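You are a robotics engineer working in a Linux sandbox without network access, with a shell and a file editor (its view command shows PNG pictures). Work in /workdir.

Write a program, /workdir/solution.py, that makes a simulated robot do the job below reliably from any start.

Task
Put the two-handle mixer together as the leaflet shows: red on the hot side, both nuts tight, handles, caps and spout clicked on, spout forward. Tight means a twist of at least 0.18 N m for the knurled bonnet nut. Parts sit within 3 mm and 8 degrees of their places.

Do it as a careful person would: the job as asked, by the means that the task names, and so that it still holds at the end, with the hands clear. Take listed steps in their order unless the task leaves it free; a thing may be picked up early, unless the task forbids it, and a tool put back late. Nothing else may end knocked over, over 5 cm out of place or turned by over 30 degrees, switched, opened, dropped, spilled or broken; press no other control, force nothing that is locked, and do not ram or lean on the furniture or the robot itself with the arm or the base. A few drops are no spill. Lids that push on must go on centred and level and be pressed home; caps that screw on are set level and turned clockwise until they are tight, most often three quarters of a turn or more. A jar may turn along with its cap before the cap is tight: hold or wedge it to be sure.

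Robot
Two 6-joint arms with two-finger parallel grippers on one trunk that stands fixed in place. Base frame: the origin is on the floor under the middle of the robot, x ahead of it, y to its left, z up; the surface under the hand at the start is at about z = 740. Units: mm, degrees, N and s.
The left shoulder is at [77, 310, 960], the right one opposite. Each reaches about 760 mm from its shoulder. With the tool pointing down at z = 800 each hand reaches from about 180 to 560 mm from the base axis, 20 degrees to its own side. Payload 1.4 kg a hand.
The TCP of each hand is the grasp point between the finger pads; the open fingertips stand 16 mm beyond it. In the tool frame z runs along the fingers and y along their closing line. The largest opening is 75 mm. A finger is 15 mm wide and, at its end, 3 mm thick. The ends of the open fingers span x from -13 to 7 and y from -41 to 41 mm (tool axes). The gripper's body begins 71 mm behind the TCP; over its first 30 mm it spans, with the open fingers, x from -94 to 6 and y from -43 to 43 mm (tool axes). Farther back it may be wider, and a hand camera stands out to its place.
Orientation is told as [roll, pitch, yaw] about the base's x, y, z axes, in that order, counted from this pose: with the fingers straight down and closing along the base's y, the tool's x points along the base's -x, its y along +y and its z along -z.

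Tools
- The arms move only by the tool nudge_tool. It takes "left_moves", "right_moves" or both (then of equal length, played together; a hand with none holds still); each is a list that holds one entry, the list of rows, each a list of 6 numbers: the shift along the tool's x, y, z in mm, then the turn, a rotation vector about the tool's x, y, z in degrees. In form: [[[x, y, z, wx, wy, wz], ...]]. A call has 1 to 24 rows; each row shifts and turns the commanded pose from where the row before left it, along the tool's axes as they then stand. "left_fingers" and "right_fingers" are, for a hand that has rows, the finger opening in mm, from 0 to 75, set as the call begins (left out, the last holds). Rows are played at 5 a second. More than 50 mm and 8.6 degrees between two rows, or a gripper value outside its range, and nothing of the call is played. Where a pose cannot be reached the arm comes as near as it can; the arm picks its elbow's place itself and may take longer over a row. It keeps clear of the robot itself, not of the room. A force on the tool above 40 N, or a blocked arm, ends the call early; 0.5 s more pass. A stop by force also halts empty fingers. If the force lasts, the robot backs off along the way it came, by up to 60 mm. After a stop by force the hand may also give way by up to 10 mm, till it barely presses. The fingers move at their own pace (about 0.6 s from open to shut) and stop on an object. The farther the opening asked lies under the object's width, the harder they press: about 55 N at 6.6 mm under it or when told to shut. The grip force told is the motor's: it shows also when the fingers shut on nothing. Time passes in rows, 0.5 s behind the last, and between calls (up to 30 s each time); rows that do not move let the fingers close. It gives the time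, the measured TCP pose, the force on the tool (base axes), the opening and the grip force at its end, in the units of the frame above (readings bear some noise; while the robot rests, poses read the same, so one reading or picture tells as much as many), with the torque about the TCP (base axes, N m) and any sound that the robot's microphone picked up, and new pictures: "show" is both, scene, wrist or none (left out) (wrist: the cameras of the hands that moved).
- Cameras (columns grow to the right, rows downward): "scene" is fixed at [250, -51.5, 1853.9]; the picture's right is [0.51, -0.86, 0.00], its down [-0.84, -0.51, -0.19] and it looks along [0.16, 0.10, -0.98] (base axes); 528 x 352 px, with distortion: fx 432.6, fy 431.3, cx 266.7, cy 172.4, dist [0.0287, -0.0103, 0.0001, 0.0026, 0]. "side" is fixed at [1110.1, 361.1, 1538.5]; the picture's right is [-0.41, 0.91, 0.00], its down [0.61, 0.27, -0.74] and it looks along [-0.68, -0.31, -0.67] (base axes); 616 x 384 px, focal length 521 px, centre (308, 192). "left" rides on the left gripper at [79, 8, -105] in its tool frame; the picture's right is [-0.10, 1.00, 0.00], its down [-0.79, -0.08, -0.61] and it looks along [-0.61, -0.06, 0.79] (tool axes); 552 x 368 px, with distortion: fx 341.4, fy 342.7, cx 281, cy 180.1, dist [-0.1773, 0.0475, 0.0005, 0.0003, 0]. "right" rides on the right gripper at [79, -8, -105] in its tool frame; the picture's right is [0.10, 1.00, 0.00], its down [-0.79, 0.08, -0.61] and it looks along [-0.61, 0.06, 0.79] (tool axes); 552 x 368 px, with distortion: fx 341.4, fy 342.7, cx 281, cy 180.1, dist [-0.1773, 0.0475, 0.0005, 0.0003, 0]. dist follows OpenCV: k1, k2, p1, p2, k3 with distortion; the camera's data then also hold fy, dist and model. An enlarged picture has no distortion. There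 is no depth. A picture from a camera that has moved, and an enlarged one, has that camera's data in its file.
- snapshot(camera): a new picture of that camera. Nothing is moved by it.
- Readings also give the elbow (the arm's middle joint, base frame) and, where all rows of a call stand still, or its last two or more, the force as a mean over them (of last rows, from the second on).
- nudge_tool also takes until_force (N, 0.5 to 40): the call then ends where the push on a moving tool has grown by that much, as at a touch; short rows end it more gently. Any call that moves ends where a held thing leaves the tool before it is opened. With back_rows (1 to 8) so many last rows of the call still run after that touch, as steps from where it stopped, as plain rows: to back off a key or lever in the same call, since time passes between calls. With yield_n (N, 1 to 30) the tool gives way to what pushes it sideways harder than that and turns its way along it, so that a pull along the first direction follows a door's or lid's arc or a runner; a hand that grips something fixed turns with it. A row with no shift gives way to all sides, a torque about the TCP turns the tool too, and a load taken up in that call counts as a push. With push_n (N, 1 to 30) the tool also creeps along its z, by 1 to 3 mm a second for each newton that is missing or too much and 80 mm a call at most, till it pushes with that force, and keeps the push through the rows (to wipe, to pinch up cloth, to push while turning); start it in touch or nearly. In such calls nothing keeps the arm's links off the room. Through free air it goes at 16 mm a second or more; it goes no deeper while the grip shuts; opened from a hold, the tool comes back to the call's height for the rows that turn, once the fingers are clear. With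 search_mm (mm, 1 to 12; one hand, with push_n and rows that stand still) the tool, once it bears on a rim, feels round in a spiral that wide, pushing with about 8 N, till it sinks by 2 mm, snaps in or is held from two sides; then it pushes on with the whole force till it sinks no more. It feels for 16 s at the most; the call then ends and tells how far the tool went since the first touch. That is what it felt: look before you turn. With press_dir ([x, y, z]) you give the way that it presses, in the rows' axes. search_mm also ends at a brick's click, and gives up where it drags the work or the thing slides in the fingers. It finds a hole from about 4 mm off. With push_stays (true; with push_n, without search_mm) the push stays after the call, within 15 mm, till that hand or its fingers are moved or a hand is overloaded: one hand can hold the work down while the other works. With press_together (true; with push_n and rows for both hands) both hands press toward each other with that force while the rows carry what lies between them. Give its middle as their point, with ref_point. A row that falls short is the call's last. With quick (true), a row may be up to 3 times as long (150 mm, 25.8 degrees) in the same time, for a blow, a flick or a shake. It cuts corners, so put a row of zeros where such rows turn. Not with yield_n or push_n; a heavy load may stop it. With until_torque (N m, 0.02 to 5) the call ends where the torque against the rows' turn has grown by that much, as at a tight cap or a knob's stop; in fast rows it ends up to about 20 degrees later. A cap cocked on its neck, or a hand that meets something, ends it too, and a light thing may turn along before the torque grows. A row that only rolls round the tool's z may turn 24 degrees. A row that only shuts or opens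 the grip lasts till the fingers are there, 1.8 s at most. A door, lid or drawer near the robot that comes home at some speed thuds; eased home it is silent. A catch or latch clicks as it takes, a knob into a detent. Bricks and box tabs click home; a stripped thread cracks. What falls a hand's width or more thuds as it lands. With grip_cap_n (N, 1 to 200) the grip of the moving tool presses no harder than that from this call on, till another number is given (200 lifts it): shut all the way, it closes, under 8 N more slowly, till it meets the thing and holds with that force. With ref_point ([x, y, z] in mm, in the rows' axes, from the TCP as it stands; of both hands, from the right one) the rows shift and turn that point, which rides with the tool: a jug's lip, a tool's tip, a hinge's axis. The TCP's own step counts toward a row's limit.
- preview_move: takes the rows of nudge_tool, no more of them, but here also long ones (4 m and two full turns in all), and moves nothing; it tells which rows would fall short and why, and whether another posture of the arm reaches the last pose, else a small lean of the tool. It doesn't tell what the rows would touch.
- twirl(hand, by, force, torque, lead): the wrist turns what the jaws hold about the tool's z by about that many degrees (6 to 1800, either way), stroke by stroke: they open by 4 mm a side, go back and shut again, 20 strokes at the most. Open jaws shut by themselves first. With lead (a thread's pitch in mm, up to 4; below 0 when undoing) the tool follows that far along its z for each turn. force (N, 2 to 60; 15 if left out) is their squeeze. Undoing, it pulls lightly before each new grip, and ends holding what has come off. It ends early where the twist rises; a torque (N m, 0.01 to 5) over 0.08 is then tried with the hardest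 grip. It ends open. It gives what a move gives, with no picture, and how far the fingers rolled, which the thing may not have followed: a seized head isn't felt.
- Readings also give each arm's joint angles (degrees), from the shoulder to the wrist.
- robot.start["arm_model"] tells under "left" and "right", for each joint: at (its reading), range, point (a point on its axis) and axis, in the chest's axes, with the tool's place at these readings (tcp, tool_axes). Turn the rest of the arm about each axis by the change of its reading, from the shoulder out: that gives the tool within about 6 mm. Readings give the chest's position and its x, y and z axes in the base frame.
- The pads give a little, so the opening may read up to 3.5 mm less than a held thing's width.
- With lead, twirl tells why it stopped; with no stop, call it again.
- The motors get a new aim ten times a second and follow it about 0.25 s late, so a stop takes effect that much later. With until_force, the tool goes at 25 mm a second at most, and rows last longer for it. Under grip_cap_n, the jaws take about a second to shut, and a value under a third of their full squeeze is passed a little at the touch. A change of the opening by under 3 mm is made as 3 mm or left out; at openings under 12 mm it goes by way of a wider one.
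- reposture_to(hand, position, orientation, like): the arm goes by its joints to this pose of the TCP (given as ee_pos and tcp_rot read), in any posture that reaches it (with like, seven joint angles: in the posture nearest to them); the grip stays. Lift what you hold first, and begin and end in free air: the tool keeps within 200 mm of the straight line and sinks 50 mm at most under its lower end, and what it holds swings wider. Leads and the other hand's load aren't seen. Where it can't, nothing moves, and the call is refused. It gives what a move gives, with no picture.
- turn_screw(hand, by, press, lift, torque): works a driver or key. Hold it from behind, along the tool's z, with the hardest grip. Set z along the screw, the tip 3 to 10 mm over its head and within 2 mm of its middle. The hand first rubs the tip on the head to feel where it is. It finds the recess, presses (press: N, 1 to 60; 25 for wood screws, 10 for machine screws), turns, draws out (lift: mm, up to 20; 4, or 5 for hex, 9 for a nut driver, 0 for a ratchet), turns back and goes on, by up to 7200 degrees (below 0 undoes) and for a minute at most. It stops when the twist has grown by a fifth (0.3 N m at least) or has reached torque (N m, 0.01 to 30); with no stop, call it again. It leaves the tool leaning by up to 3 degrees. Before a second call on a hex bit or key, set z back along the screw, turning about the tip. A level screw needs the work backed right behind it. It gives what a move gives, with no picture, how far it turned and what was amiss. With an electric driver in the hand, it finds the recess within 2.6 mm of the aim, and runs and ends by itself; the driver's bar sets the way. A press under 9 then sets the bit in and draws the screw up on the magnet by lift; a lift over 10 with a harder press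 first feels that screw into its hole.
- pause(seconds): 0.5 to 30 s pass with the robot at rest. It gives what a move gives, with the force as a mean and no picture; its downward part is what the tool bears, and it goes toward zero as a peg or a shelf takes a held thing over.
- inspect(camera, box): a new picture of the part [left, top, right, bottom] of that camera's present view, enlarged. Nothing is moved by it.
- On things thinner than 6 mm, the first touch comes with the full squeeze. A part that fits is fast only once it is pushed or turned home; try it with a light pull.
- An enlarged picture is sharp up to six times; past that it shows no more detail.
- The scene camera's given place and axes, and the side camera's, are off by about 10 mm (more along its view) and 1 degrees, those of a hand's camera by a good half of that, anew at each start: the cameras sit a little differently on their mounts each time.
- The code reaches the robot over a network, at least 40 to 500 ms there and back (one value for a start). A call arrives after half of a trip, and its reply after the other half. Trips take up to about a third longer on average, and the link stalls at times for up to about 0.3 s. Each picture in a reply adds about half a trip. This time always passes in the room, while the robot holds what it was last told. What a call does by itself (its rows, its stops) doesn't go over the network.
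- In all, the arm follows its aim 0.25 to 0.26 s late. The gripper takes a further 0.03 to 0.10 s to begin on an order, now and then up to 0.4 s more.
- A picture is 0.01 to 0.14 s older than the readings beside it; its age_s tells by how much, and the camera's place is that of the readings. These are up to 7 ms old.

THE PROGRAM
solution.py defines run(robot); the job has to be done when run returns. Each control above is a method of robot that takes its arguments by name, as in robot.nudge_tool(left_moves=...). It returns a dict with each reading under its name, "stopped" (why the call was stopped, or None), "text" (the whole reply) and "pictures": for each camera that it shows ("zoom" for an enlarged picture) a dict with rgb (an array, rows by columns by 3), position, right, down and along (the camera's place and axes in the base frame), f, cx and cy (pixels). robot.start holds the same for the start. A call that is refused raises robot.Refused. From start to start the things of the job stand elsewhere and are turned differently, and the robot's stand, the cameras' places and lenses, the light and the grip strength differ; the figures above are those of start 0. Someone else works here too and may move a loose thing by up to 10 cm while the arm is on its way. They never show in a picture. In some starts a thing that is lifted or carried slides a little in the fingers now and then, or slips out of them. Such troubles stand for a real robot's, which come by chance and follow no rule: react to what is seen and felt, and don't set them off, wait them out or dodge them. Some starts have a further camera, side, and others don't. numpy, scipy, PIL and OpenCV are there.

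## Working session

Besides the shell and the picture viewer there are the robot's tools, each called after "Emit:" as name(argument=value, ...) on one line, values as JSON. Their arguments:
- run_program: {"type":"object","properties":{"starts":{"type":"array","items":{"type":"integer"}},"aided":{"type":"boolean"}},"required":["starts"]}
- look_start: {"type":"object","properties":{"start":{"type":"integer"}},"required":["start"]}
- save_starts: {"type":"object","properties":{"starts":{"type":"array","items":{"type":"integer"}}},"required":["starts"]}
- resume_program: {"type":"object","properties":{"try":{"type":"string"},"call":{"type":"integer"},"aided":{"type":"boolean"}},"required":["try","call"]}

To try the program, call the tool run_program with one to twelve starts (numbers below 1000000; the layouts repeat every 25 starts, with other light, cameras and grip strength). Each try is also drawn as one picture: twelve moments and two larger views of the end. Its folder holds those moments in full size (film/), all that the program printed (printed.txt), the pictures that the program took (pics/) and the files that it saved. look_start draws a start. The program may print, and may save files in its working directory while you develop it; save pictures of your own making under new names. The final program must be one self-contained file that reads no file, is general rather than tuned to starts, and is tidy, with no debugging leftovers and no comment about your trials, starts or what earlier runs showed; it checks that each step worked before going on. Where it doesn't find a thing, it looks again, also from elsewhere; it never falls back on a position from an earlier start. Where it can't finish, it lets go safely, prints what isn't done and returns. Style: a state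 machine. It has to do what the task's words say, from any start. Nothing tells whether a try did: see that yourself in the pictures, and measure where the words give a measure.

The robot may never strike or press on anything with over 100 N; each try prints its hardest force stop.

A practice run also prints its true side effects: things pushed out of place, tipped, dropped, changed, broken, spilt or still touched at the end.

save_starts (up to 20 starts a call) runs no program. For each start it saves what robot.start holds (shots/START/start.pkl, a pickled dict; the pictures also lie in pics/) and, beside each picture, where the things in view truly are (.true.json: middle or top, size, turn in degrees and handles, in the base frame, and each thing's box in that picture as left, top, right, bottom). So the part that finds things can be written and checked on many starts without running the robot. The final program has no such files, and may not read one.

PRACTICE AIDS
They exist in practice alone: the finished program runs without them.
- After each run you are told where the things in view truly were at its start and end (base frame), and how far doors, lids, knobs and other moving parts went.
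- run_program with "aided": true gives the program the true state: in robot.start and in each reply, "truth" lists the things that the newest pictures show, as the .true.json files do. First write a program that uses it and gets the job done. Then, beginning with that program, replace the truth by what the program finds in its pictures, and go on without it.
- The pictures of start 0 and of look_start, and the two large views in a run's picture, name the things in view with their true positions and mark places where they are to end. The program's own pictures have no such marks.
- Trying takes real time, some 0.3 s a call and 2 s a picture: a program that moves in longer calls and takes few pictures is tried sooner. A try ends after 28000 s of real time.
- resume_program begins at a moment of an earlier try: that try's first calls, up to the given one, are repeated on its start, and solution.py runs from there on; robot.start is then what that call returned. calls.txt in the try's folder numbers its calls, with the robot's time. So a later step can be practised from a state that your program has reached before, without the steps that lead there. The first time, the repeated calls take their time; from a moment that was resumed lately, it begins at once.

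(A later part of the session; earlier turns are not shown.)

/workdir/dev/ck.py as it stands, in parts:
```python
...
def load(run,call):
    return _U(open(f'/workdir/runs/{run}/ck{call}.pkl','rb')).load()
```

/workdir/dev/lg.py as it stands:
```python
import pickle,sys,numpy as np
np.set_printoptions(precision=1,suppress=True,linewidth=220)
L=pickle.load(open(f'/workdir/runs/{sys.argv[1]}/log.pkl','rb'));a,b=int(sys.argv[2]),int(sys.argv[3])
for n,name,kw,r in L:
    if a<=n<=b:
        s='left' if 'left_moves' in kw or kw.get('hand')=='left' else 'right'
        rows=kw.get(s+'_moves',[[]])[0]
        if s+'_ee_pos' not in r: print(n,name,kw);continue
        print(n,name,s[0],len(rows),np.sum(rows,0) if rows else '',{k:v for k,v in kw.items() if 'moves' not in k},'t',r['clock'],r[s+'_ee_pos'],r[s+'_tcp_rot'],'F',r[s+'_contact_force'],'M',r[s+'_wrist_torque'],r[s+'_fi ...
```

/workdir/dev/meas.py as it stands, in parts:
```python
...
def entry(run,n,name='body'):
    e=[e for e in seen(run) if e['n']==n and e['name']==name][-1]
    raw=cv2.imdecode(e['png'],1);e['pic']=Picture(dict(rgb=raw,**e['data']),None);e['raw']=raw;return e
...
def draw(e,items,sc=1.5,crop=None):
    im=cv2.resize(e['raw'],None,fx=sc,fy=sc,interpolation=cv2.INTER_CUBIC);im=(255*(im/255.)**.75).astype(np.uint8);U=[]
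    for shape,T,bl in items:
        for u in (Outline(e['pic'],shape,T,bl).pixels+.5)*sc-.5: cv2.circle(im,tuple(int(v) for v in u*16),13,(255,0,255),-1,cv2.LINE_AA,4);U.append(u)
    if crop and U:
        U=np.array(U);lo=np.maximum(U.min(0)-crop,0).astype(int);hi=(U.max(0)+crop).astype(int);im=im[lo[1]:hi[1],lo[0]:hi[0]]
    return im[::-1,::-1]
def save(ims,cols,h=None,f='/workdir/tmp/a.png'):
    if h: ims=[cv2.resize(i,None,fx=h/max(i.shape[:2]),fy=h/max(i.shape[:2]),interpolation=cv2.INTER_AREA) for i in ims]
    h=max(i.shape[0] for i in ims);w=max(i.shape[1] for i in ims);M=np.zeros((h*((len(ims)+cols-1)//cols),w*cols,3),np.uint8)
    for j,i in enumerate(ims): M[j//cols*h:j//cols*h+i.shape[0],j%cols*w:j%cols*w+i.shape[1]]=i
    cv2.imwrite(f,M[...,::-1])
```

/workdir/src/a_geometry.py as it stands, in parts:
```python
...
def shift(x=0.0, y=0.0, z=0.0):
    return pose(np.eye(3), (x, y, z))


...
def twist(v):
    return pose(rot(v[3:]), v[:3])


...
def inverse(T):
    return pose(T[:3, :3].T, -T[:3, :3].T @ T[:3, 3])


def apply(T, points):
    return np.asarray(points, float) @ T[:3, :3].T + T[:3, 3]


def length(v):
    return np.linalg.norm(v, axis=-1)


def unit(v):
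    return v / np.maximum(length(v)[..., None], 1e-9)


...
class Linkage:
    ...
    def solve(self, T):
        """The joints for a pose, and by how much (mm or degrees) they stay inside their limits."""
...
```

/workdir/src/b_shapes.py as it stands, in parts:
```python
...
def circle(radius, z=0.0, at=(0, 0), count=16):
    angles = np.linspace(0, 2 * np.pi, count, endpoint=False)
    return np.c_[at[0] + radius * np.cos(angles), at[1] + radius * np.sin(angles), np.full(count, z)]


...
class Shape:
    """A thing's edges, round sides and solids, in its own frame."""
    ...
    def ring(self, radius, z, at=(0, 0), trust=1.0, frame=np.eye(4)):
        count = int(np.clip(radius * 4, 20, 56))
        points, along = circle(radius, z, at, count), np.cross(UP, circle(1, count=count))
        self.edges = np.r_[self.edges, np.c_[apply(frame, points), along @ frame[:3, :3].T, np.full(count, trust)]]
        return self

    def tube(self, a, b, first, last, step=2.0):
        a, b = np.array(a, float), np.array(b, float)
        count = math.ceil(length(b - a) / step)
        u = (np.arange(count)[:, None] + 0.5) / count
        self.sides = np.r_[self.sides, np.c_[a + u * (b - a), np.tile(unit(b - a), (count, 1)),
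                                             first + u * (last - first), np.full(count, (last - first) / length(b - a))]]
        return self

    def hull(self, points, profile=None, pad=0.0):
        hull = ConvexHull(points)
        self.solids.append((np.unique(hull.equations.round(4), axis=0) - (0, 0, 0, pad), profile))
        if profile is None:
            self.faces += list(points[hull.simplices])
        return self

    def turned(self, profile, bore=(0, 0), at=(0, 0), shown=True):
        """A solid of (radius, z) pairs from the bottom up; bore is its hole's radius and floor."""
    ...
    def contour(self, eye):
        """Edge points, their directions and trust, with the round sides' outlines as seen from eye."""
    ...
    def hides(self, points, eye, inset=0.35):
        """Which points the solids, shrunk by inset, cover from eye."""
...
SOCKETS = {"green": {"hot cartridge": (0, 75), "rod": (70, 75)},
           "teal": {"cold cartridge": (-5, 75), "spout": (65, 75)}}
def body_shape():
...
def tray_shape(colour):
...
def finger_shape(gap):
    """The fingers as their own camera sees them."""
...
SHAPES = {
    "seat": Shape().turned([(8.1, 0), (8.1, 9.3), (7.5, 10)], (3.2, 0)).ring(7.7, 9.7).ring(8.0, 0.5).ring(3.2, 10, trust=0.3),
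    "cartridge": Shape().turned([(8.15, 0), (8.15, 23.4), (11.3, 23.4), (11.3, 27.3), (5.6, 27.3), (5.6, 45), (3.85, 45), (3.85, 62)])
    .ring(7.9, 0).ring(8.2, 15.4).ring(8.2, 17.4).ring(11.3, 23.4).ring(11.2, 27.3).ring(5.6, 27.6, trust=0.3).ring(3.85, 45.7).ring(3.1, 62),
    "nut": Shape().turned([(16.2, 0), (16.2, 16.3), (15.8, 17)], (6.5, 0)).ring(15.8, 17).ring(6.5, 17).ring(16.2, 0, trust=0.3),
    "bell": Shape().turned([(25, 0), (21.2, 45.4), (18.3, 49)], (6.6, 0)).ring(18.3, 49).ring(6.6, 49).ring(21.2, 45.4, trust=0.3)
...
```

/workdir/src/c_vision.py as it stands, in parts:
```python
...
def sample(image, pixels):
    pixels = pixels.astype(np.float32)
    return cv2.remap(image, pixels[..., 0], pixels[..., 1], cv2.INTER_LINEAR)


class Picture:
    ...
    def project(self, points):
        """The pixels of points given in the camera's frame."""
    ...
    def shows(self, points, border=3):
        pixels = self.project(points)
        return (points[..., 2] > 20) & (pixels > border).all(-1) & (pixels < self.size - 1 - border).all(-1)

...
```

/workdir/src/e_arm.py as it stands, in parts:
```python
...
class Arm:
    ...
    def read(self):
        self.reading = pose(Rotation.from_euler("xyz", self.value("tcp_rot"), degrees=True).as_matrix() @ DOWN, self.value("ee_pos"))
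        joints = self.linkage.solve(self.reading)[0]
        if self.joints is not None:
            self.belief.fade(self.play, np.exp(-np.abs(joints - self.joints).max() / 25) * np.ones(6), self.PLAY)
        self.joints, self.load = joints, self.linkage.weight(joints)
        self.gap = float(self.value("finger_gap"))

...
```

View /workdir/tmp/a.png

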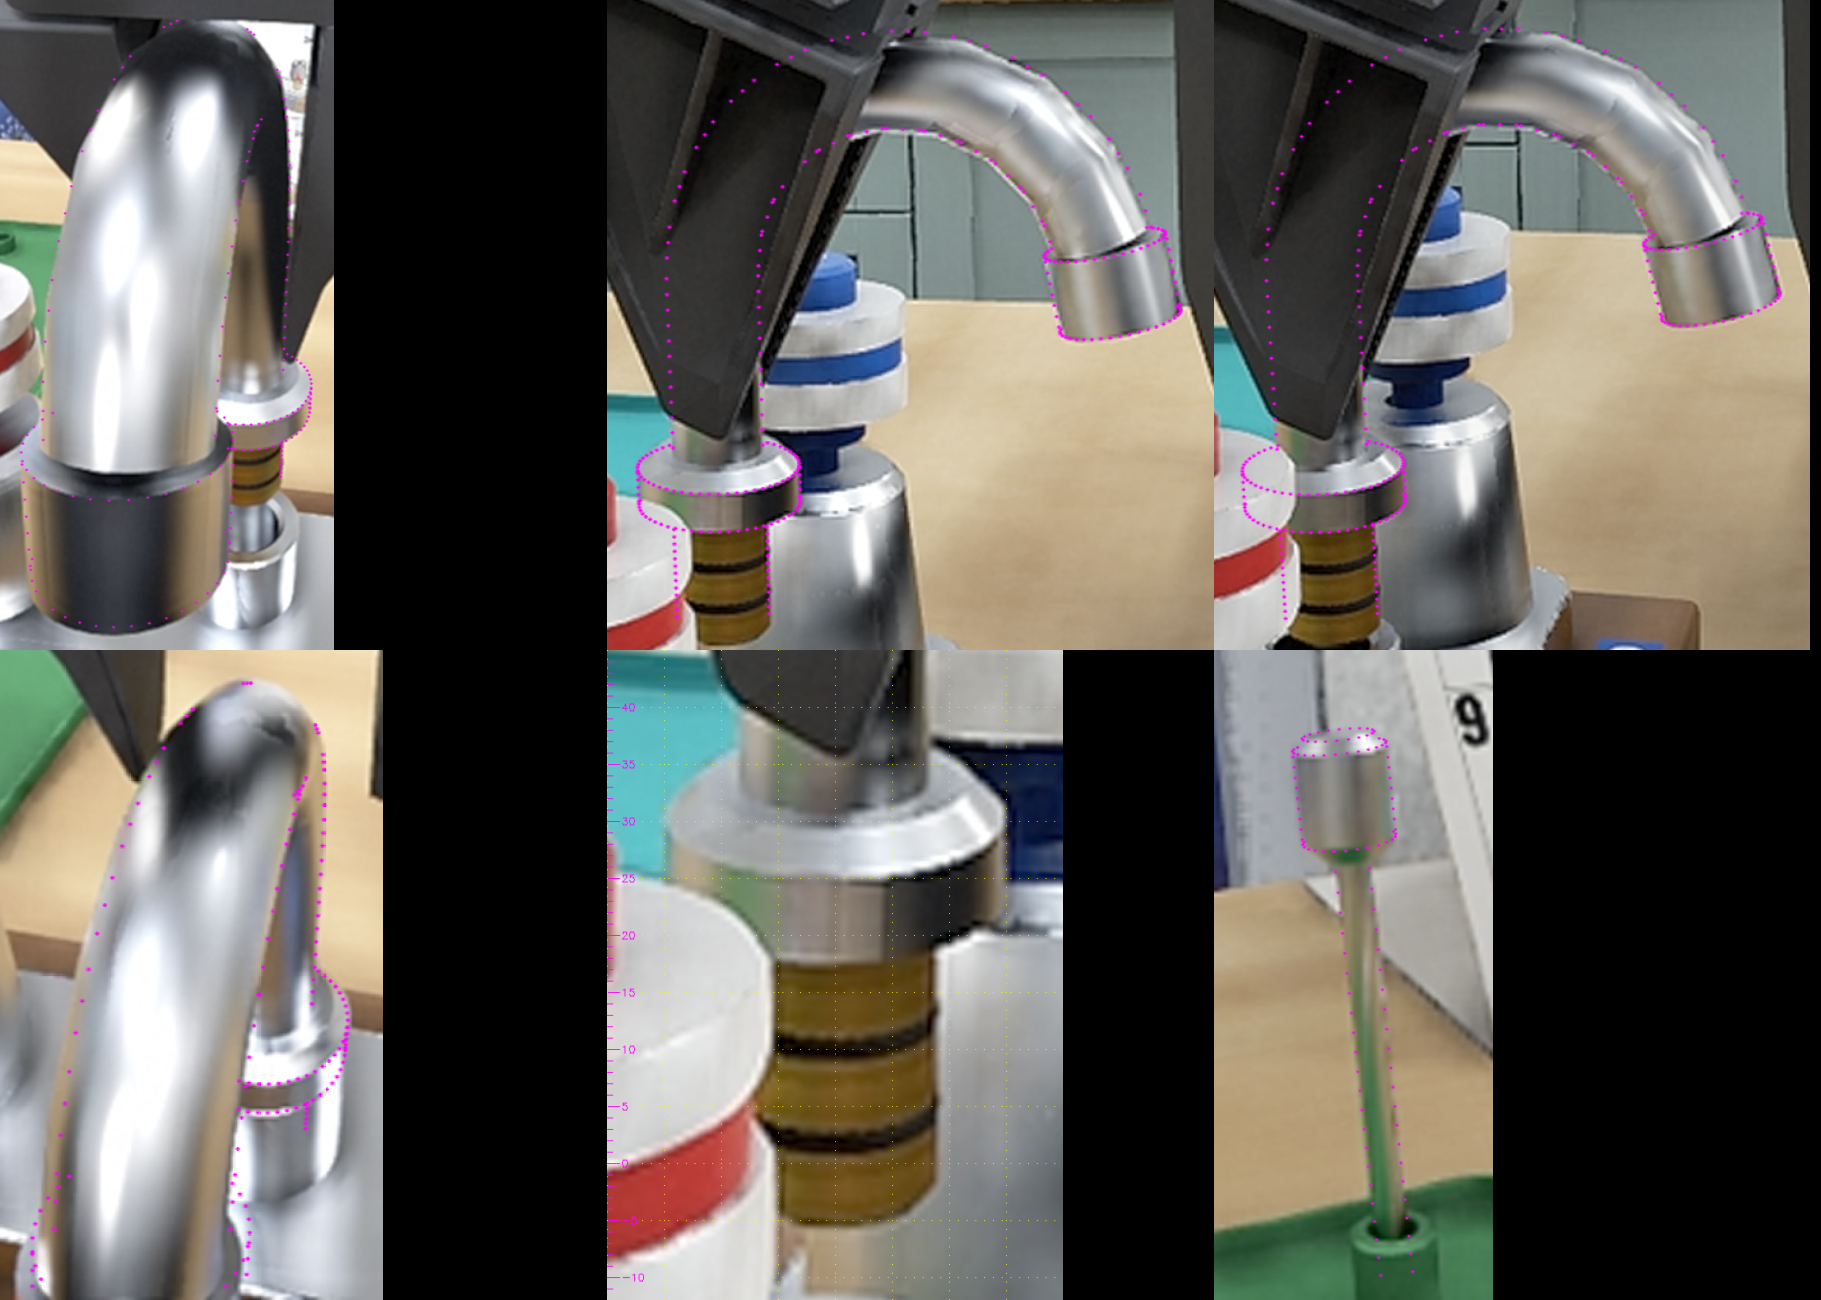

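```bash
cd /workdir; cat > dev/dimfit.py <<'P'
exec(open('/workdir/dev/meas.py').read())
def blockers_of(e):
    back=inverse(e['cam']);out=[]
    for n,T in e['others'].items():
        if n!=e['name'] and length(T[:3,3]-(e['cam']@e['T'])[:3,3])<200:
            k=n.split()[-1]
            out.append((SHAPES[k] if k in SHAPES else BODY if k=='body' else TR[k],back@T))
    out.append((finger_shape(e['gap']),inverse(e['mount'])))
    if e.get('hand') is not None: out.append((finger_shape(e['hand'][1]),back@e['hand'][0]))
    return out
BODY=body_shape();TR={c:tray_shape(c) for c in SOCKETS}
def group(run,name,ns,fixed=False):
    es=[entry(run,n,name) for n in ns]
    if len(es)>1: es[1]['hand']=(es[0]['cam']@inverse(es[0]['mount']),es[0]['gap'])
    return dict(es=es,W=es[-1]['cam']@es[-1]['T'],c=[np.zeros(6) for e in es])
def dimfit(make,d,groups,free=None,show=True):
    d=dict(d);free=free or list(d);d0=dict(d)
    for R in (4,3,2,2,1.5):
        s=make(d);M=[]
        for g in groups:
            for j,e in enumerate(g['es']):
                T=inverse(e['cam'])@g['W']@twist(g['c'][j]);eye=inverse(T)[:3,3];P,t,tr=s.contour(eye);pic=e['pic']
                ok=pic.shows(apply(T,P),R+3)&(tr>0)&~s.hides(P,eye)
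                for o,B in blockers_of(e): ok&=~o.hides(apply(inverse(B)@T,P),inverse(B)[:3,3],-.6)
                i=np.nonzero(ok)[0];u=pic.project(apply(T,P[i]));w=unit(pic.project(apply(T,P[i]+.1*t[i]))-u);n=np.c_[-w[:,1],w[:,0]]
                k=np.arange(-R-1,R+1.1,.5);v=sample(pic.image,u[:,None]+n[:,None]*k[:,None]);ch=length(v[:,2:]-v[:,:-2]);l,m,r=ch[:,:-2],ch[:,1:-1],ch[:,2:]
                off=k[2:-2]+.25*(l-r)/np.minimum(l-2*m+r,-1e-3);st=((m>=l)&(m>r))*m*np.exp(-off**2/(2*(R*.6)**2));b=st.argmax(1);a=np.arange(len(i));good=st[a,b]>4
                M.append((g,j,e,i[good],(u+n*off[a,b][:,None])[good],n[good],len(P)))
        nd=len(free);idx={id(g):nd+6*k for k,g in enumerate(groups)};nv=nd+6*len(groups)+6*len(M)
        def res(s,m,W,c):
            g,j,e,i,u,n,N=m;T=inverse(e['cam'])@W@twist(c);P=s.contour(inverse(T)[:3,3])[0]
            if len(P)!=N: return None
            return ((e['pic'].project(apply(T,P[i]))-u)*n).sum(1)
        S=[(make({**d,k:d[k]+.003}),make({**d,k:d[k]-.003})) for k in free];Js=[];rs=[];lam=np.r_[np.full(nd,1/1.5**2),np.full(6*len(groups),1e-2),np.tile(1/np.array([.15,.15,.15,.15,.15,.15])**2,len(M))];x0=np.zeros(nv);x0[:nd]=[d[k]-d0[k] for k in free]
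        for q,m in enumerate(M):
            g,j=m[:2];r=res(s,m,g['W'],g['c'][j]);J=np.zeros((len(r),nv));o=nd+6*len(groups)+6*q;x0[o:o+6]=g['c'][j]
            for k,(p,mn) in enumerate(S):
                a=res(p,m,g['W'],g['c'][j]);J[:,k]=(a-r)/.003 if a is not None else (r-res(mn,m,g['W'],g['c'][j]))/.003
            for k in range(6):
                J[:,o+k]=(res(s,m,g['W'],g['c'][j]+.01*np.eye(6)[k])-r)/.01
                if len(g['es'])>1: J[:,idx[id(g)]+k]=J[:,o+k]
            if len(g['es'])==1: lam[o:o+3]=1/.4**2
            Js.append(J);rs.append(r)
        J=np.concatenate(Js);r=np.concatenate(rs);x=np.zeros(nv)
        for it in range(8):
            w=.5/(1+((r+J@x)/(R*.3))**2);x=-np.linalg.solve(J.T@(J*w[:,None])+np.diag(lam),J.T@(w*r)+lam*x0)
        for k,n in enumerate(free): d[n]+=x[k]
        for g in groups: g['W']=g['W']@twist(x[idx[id(g)]:][:6])
        for q,m in enumerate(M): m[0]['c'][m[1]]=m[0]['c'][m[1]]+x[nd+6*len(groups)+6*q:][:6]
    print('med %.2f'%np.median(np.abs(r)),{k:round(float(v),2) for k,v in d.items()})
    for g in groups: print('   W',g['W'][:3,3],'was',(g['es'][-1]['cam']@g['es'][-1]['T'])[:3,3],'c',np.array(g['c'])[:,:3].ravel())
    s=make(d);return [draw(e,[(s,inverse(e['cam'])@g['W']@twist(g['c'][j]),blockers_of(e))],2.5,14) for g in groups[-1:] for j,e in enumerate(g['es'])]
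def rings(s,d,names):
    for r,z in names: s.ring(d.get(r,r),d.get(z,z))
    return s
def cap(d): return rings(Shape().turned([(d['p0'],0),(d['p'],1.4),(d['p'],d['z1']),(d['r'],d['z1']),(d['r'],d['z2']),(d['rt'],d['h'])]),d,[('p0',0),('r','z1'),('r','z2'),('rt','h')])
def nut(d): return rings(Shape().turned([(d['r'],0),(d['r'],d['h']-.7),(d['rt'],d['h'])],(d['b'],0)),d,[('r',0),('rt','h'),('b','h')])
def bell(d): return rings(Shape().turned([(d['r0'],0),(d['r1'],d['z1']),(d['rt'],d['h'])],(d['b'],0)),d,[('r0',0),('r1','z1'),('rt','h'),('b','h')])
def handle(d): return rings(Shape().turned([(d['hub'],0),(d['hub'],d['z0']),(d['r'],d['z0']),(d['r'],d['z1']),(d['rb'],d['z1']),(d['rb'],d['z2']),(d['r'],d['z2']),(d['r'],30),(d['rt'],d['h'])],(d['b'],d['zb'])),d,[('hub',0),('r','z0'),('rb','z1'),('r','z2'),('rt','h'),('bc','h'),('b','zc'),('b','zb')])
def cart(d): return rings(Shape().turned([(d['r0'],0),(d['r0'],d['z1']),(d['rf'],d['z1']),(d['rf'],d['z2']),(d['r1'],d['z2']),(d['r1'],d['z3']),(d['r2'],d['z3']),(d['r2'],d['h']-.8)]),d,[('rb',0),('r0','o1'),('r0','o2'),('rf','z1'),('rg','z2'),('r2','z4'),('rt','h')])
def seat(d): return rings(Shape().turned([(d['r'],0),(d['r'],9.3),(7.5,10)],(d['b'],0)),d,[('rt',9.7),('rb',0),('b',10)])
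def spout(d):
    shape=Shape().turned([(d['rs'],0),(d['rs'],d['z1']),(d['rf'],d['z1']),(d['rf'],d['z2']),(d['rg'],d['z3']),(d['r'],d['z3']),(d['r'],d['zc'])])
    rings(shape,d,[('rb',0),('rs','o1'),('rs','o2'),('rs','o3'),('rs','o4'),('rf','z1'),('rf','z2'),('rg','z3')])
    frames=[shift(y=-d['R'],z=d['zc'])@twist((0,0,0,a,0,0))@shift(y=d['R']) for a in np.linspace(0,d['A'],13)]
    for a,b in zip(frames[:-1],frames[1:]): shape.tube(a[:3,3],b[:3,3],d['r'],d['r'],4)
    for a,b in zip(frames[:-2:2],frames[2::2]): shape.hull(np.r_[apply(a,circle(7.8,count=8)),apply(b,circle(7.8,count=8))])
    end=frames[-1]@twist((0,d['ny'],0,d['na'],0,0))
    shape.tube(apply(end,(0,0,d['n0'])),apply(end,(0,0,d['n1'])),d['rn'],d['rn']).ring(d['rn'],d['n0'],frame=end).ring(d['rn'],d['n1'],frame=end)
    return shape.hull(apply(end,np.r_[circle(d['rn'],d['n0'],count=10),circle(d['rn'],d['n1'],count=10)]))
if __name__=='__main__':
    G=lambda name,*ps:[group('029',name,p) for p in ps];ims=[]
    ims+=dimfit(cap,dict(p0=7,p=8.2,z1=7.1,r=10.9,z2=14.5,rt=9.4,h=16),G('cold cap',(771,773),(775,776)))
    g=G('cold nut',(576,578),(580,581));g[1]['W']=g[1]['W']@shift(z=2.4);ims+=dimfit(nut,dict(r=16.2,rt=15.6,b=6.5,h=17),g)
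    ims+=dimfit(bell,dict(r0=24.8,r1=21.2,z1=45.4,rt=18.3,h=49,b=6.6),G('cold bell',(677,679),(681,682)))
    ims+=dimfit(handle,dict(hub=12,z0=7.8,r=21.7,z1=17.4,rb=20.6,z2=24.2,rt=21.2,h=31,b=8.4,bc=9.6,zc=29.8,zb=23.4),G('cold handle',(729,731),(771,773),(733,734)))
    ims+=dimfit(cart,dict(rb=7.9,r0=8.15,o1=15.4,o2=17.4,z1=23.4,rf=11.3,rg=11.1,z2=27.3,r1=5.6,z3=45,z4=45.7,r2=3.85,rt=3.1,h=62),G('cold cartridge',(576,578),(535,537),(539,540)))
    g=G('spout',(820,822),(824,825))
    for x in g: x['W']=x['W']@shift(z=-1.3)
    ims+=dimfit(spout,dict(rb=8,rs=8.6,o1=5.9,o2=7.8,o3=13.6,o4=15.5,z1=24.8,rf=15,z2=32,rg=11.5,z3=35,r=8.2,zc=69.6,R=35.5,A=168,ny=0,na=0,n0=-1,n1=12.5,rn=10.2),g)
    save(ims,6,320)
P
python3 dev/dimfit.py
```

```text
med 0.18 {'p0': 8.08, 'p': 8.19, 'z1': 5.96, 'r': 10.9, 'z2': 13.45, 'rt': 9.45, 'h': 15.07}
   W [300.77 -79.46 894.9 ] was [300.65 -79.46 893.84] c [ 0.05  0.06  0.05 -0.05 -0.06 -0.05]
   W [300.46 -79.66 885.99] was [300.36 -79.52 885.04] c [-0.    0.   -0.01  0.   -0.    0.01]
med 0.24 {'r': 16.24, 'rt': 15.66, 'b': 6.53, 'h': 16.37}
   W [298.11 -79.58 878.4 ] was [297.91 -79.76 877.91] c [ 0.05  0.07  0.04 -0.05 -0.07 -0.04]
   W [296.47 -80.75 868.39] was [296.21 -80.88 865.57] c [ 0.03  0.06  0.01 -0.03 -0.06 -0.01]
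med 0.24 {'r0': 24.83, 'r1': 20.87, 'z1': 44.81, 'rt': 18.21, 'h': 48.25, 'b': 6.58}
   W [297.75 -80.71 879.67] was [297.5  -80.44 878.97] c [ 0.05  0.1  -0.   -0.05 -0.1   0.  ]
   W [297.   -81.29 869.6 ] was [296.86 -80.98 869.05] c [ 0.01 -0.01  0.   -0.01  0.01 -0.  ]
med 0.31 {'hub': 11.57, 'z0': 7.84, 'r': 21.59, 'z1': 16.89, 'rb': 20.34, 'z2': 23.73, 'rt': 21.24, 'h': 30.47, 'b': 8.47, 'bc': 9.71, 'zc': 29.25, 'zb': 23.47}
   W [300.83 -73.67 882.15] was [300.63 -73.75 881.74] c [ 0.05  0.07  0.04 -0.05 -0.07 -0.04]
   W [298.02 -80.99 847.86] was [297.95 -80.68 847.49] c [ 0.01 -0.02 -0.03 -0.01  0.02  0.03]
   W [297.53 -78.73 868.58] was [297.45 -78.7  868.19] c [-0.02 -0.01 -0.04  0.02  0.01  0.04]
med 0.21 {'rb': 8.09, 'r0': 8.21, 'o1': 14.65, 'o2': 16.51, 'z1': 22.17, 'rf': 11.42, 'rg': 11.49, 'z2': 26.03, 'r1': 5.74, 'z3': 45.0, 'z4': 45.59, 'r2': 3.95, 'rt': 3.05, 'h': 60.31}
   W [297.58 -81.47 803.51] was [297.52 -81.11 802.  ] c [ 0.01 -0.06 -0.02 -0.01  0.06  0.02]
   W [297.19 -78.89 840.82] was [297.11 -78.91 839.72] c [ 0.03  0.03  0.04 -0.03 -0.03 -0.04]
   W [294.83 -80.7  831.58] was [294.91 -80.74 830.41] c [ 0.05  0.08  0.05 -0.05 -0.08 -0.05]
med 0.29 {'rb': 8.4, 'rs': 8.92, 'o1': 6.22, 'o2': 8.16, 'o3': 14.19, 'o4': 16.15, 'z1': 25.05, 'rf': 15.06, 'z2': 32.17, 'rg': 11.89, 'z3': 35.15, 'r': 8.1, 'zc': 68.63, 'R': 35.93, 'A': 167.19, 'ny': 0.0, 'na': -1.21, 'n0': -0.74, 'n1': 13.09, 'rn': 10.27}
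   W [295.69  -5.71 832.74] was [295.59  -5.62 833.98] c [ 0.02  0.21  0.21 -0.02 -0.21 -0.21]
   W [295.09  -5.34 819.41] was [295.27  -5.02 820.7 ] c [ 0.02  0.11  0.12 -0.02 -0.11 -0.12]
```

View /workdir/tmp/a.png

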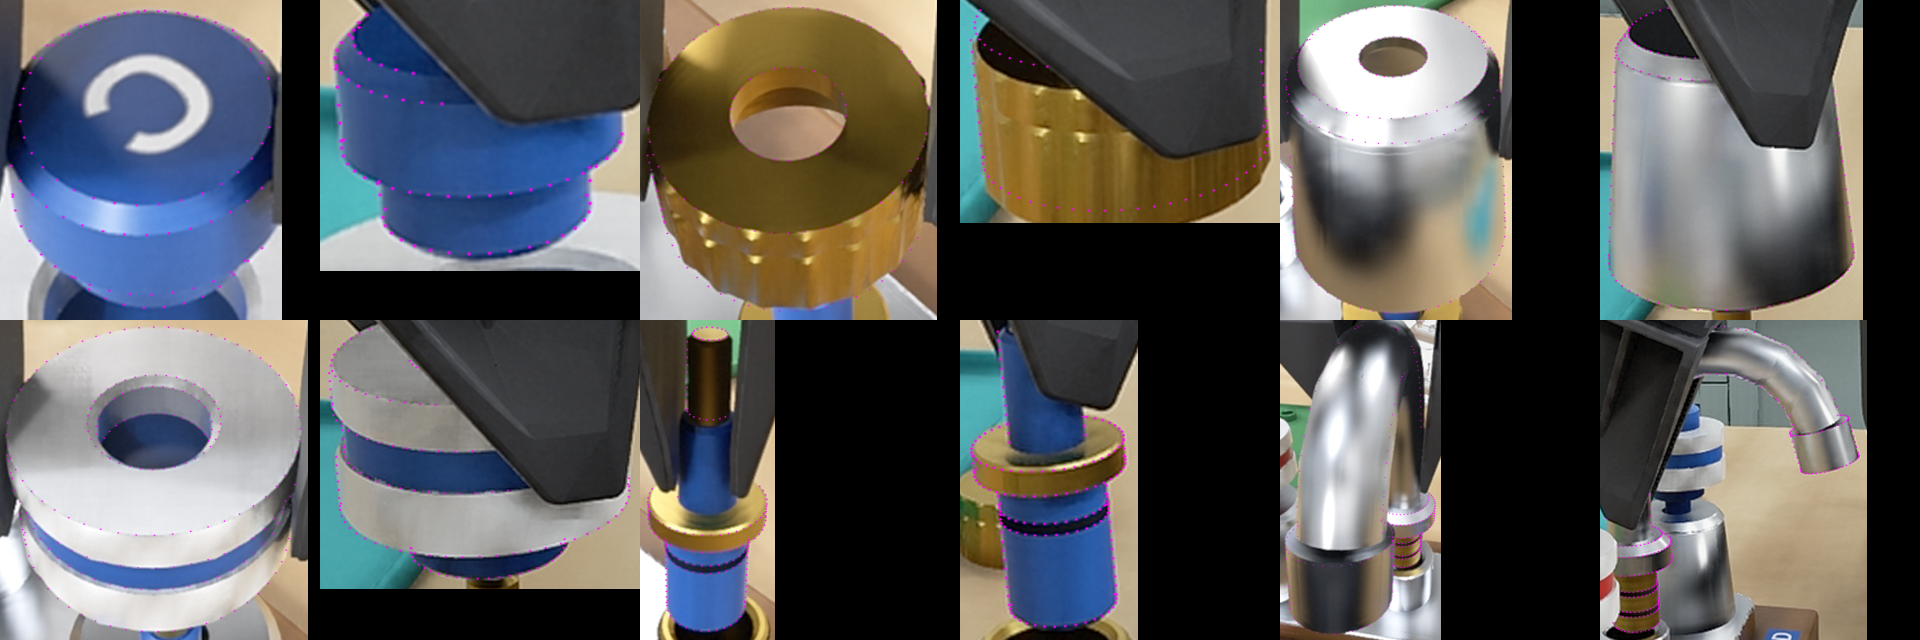

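```bash
cd /workdir; python3 dev/lg.py 029_start0 575 590 | cut -c1-250; grep -E "^(580|581)" runs/029_start0/printed.txt | cut -c1-170; python3 - <<'P'
import pickle
L=pickle.load(open('/workdir/runs/029_start0/log.pkl','rb'))
print([r for n,name,kw,r in L if n==580][0].keys())
exec(open('/workdir/dev/meas.py').read())
for n in (576,580): print(entry('029',n,'cold nut')['data'])
P
```

```text
575 nudge_tool r 21 [  38.9  243.9 -121.1    0.5    2.2  -42.2] {'show': 'wrist'} t 837.2 [294.3, -79.0, 905.9] [2.4, 0.5, 34.8] F [0.0, -0.5, 1.7] M [0.0, 0.01, -0.01] 31.9 54.7 None ['stops so far']
576 inspect {'camera': 'right', 'box': [181, 64, 410, 217]}
577 nudge_tool l 15 [ -90.4 -265.6   49.1   32.5  -32.8   86.1] {'left_fingers': 75.0, 'show': 'wrist'} t 842.2 [224.6, 140.5, 1013.1] [2.5, -42.0, -72.6] F [-0.2, 0.4, 0.6] M [0.01, 0.01, 0.01] 75.1 0.0 None ['stops so far']
578 inspect {'camera': 'left', 'box': [215, 71, 336, 151]}
579 nudge_tool r 4 [ 1.  -0.2  8.4 -0.1 -0.4 -0.1] {} t 844.8 [293.0, -79.1, 896.0] [2.4, 0.3, 34.9] F [4.9, 4.8, 1.4] M [-0.08, 0.03, 0.03] 31.9 54.7 None ['stops so far']
580 inspect {'camera': 'right', 'box': [187, 73, 400, 215]}
581 inspect {'camera': 'left', 'box': [222, 70, 330, 142]}
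582 nudge_tool r 2 [-1.   0.6 -2.7 -0.3 -0.2 -0. ] {} t 847.1 [292.0, -79.7, 895.0] [2.4, 0.4, 34.8] F [0.8, -0.9, -0.9] M [0.09, -0.01, 0.0] 31.9 54.6 None ['stops so far']
583 nudge_tool r 2 [-0.8 -0.9 -2.5 -0.1 -1.3  0.4] {} t 848.2 [294.1, -79.7, 899.0] [2.6, -0.8, 34.5] F [-1.3, -1.2, -1.1] M [-0.05, 0.03, 0.0] 31.9 54.7 None ['stops so far']
584 nudge_tool r 2 [ 0.3 -0.3 -0.   0.1  0.1  0. ] {} t 849.3 [293.7, -79.4, 899.1] [2.6, -0.8, 34.5] F [1.8, -0.1, -0.6] M [-0.01, 0.03, 0.0] 31.9 55.3 None ['stops so far']
585 nudge_tool r 2 [ 0.2 -0.6 -0.   0.2  0.   0. ] {} t 850.4 [293.4, -80.2, 899.5] [2.6, -0.8, 34.4] F [2.1, 1.8, 0.7] M [0.0, 0.02, -0.01] 31.9 54.5 None ['stops so far']
586 nudge_tool r 2 [-0.4 -0.2  0.1  0.1 -0.1 -0. ] {} t 851.5 [293.4, -80.2, 899.5] [2.6, -0.8, 34.4] F [0.8, 1.2, -0.2] M [-0.03, 0.03, -0.01] 31.9 55.1 None ['stops so far']
587 nudge_tool r 2 [-0.4 -0.2  0.1  0.1 -0.1 -0. ] {} t 852.5 [293.5, -80.3, 899.4] [2.6, -0.8, 34.4] F [-0.2, 1.1, 0.1] M [-0.01, 0.05, -0.02] 31.9 54.9 None ['stops so far']
588 nudge_tool r 2 [-0.4 -0.1  0.1  0.  -0.1 -0. ] {} t 853.6 [295.6, -80.4, 899.4] [2.2, -1.4, 34.4] F [3.4, 3.0, 0.2] M [-0.01, 0.04, -0.03] 31.9 55.2 None ['stops so far']
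589 nudge_tool r 2 [ 1.2  1.  -0.2 -0.4  0.3  0. ] {} t 854.7 [293.6, -80.3, 899.6] [2.5, -1.0, 34.4] F [-1.7, -2.5, -2.3] M [0.02, -0.02, -0.02] 31.9 55.0 None ['stops so far']
590 nudge_tool r 1 [ 0.  -0.1  1.9  0.   0.   0. ] {} t 855.5 [294.0, -79.8, 899.4] [2.5, -1.1, 34.4] F [0.0, -0.7, -0.6] M [0.01, 0.01, 0.01] 31.9 55.0 None ['stops so far']
580   see body zoom ok 0.39 off [-1.3  0.2  0.8 -0.  -0.1  0.1] moved [-0.  0.  0.  0.  0. -0.] sur 11 0.1s
580   see cold cartridge zoom ok 0.57 off [-0.   0.3  0.1  0.  -0.   0. ] moved [-0.   0.1  0.   0.  -0.  -0.1] sur 2 0.1s
580   see cold nut zoom ok 0.49 off [-0.   0.5 -0.9 -0.3 -0.5 -0. ] moved [-0.  0. -0. -0. -0. -0.] sur 1 0.1s
581   see body zoom ok 0.86 off [ 0.  0. -0. -0.  0.  0.] moved [ 0. -0.  0.  0.  0.  0.] sur 0 0.1s
581   see cold cartridge zoom ok 0.56 off [-0.   0.1  0.2  0.  -0.2  0. ] moved [ 0.  0.  0. -0. -0. -0.] sur 1 0.1s
581   see cold nut zoom ok 0.58 off [-0.  -0.  -2.4 -0.1 -0.4 -0. ] moved [-0.  -0.1 -2.4 -0.  -0.1  0. ] sur 46 0.1s
dict_keys(['stopped', '2.50 times; it has an f, cx and cy of its own', 'truth'])
{'position': array([ 236.7, -132.7, 1011.5]), 'right': array([-0.65,  0.76,  0.04]), 'down': array([0.62, 0.49, 0.61]), 'along': array([ 0.44,  0.42, -0.79]), 'f': 788.3, 'cx': 239.7, 'cy': 282.6, 'age_s': 0.041}
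{'position': array([ 234.9, -133.7, 1000.5]), 'right': array([-0.65,  0.76,  0.04]), 'down': array([0.62, 0.49, 0.61]), 'along': array([ 0.44,  0.42, -0.79]), 'f': 853.1, 'cx': 242.4, 'cy': 280.5, 'age_s': 0.028}
```

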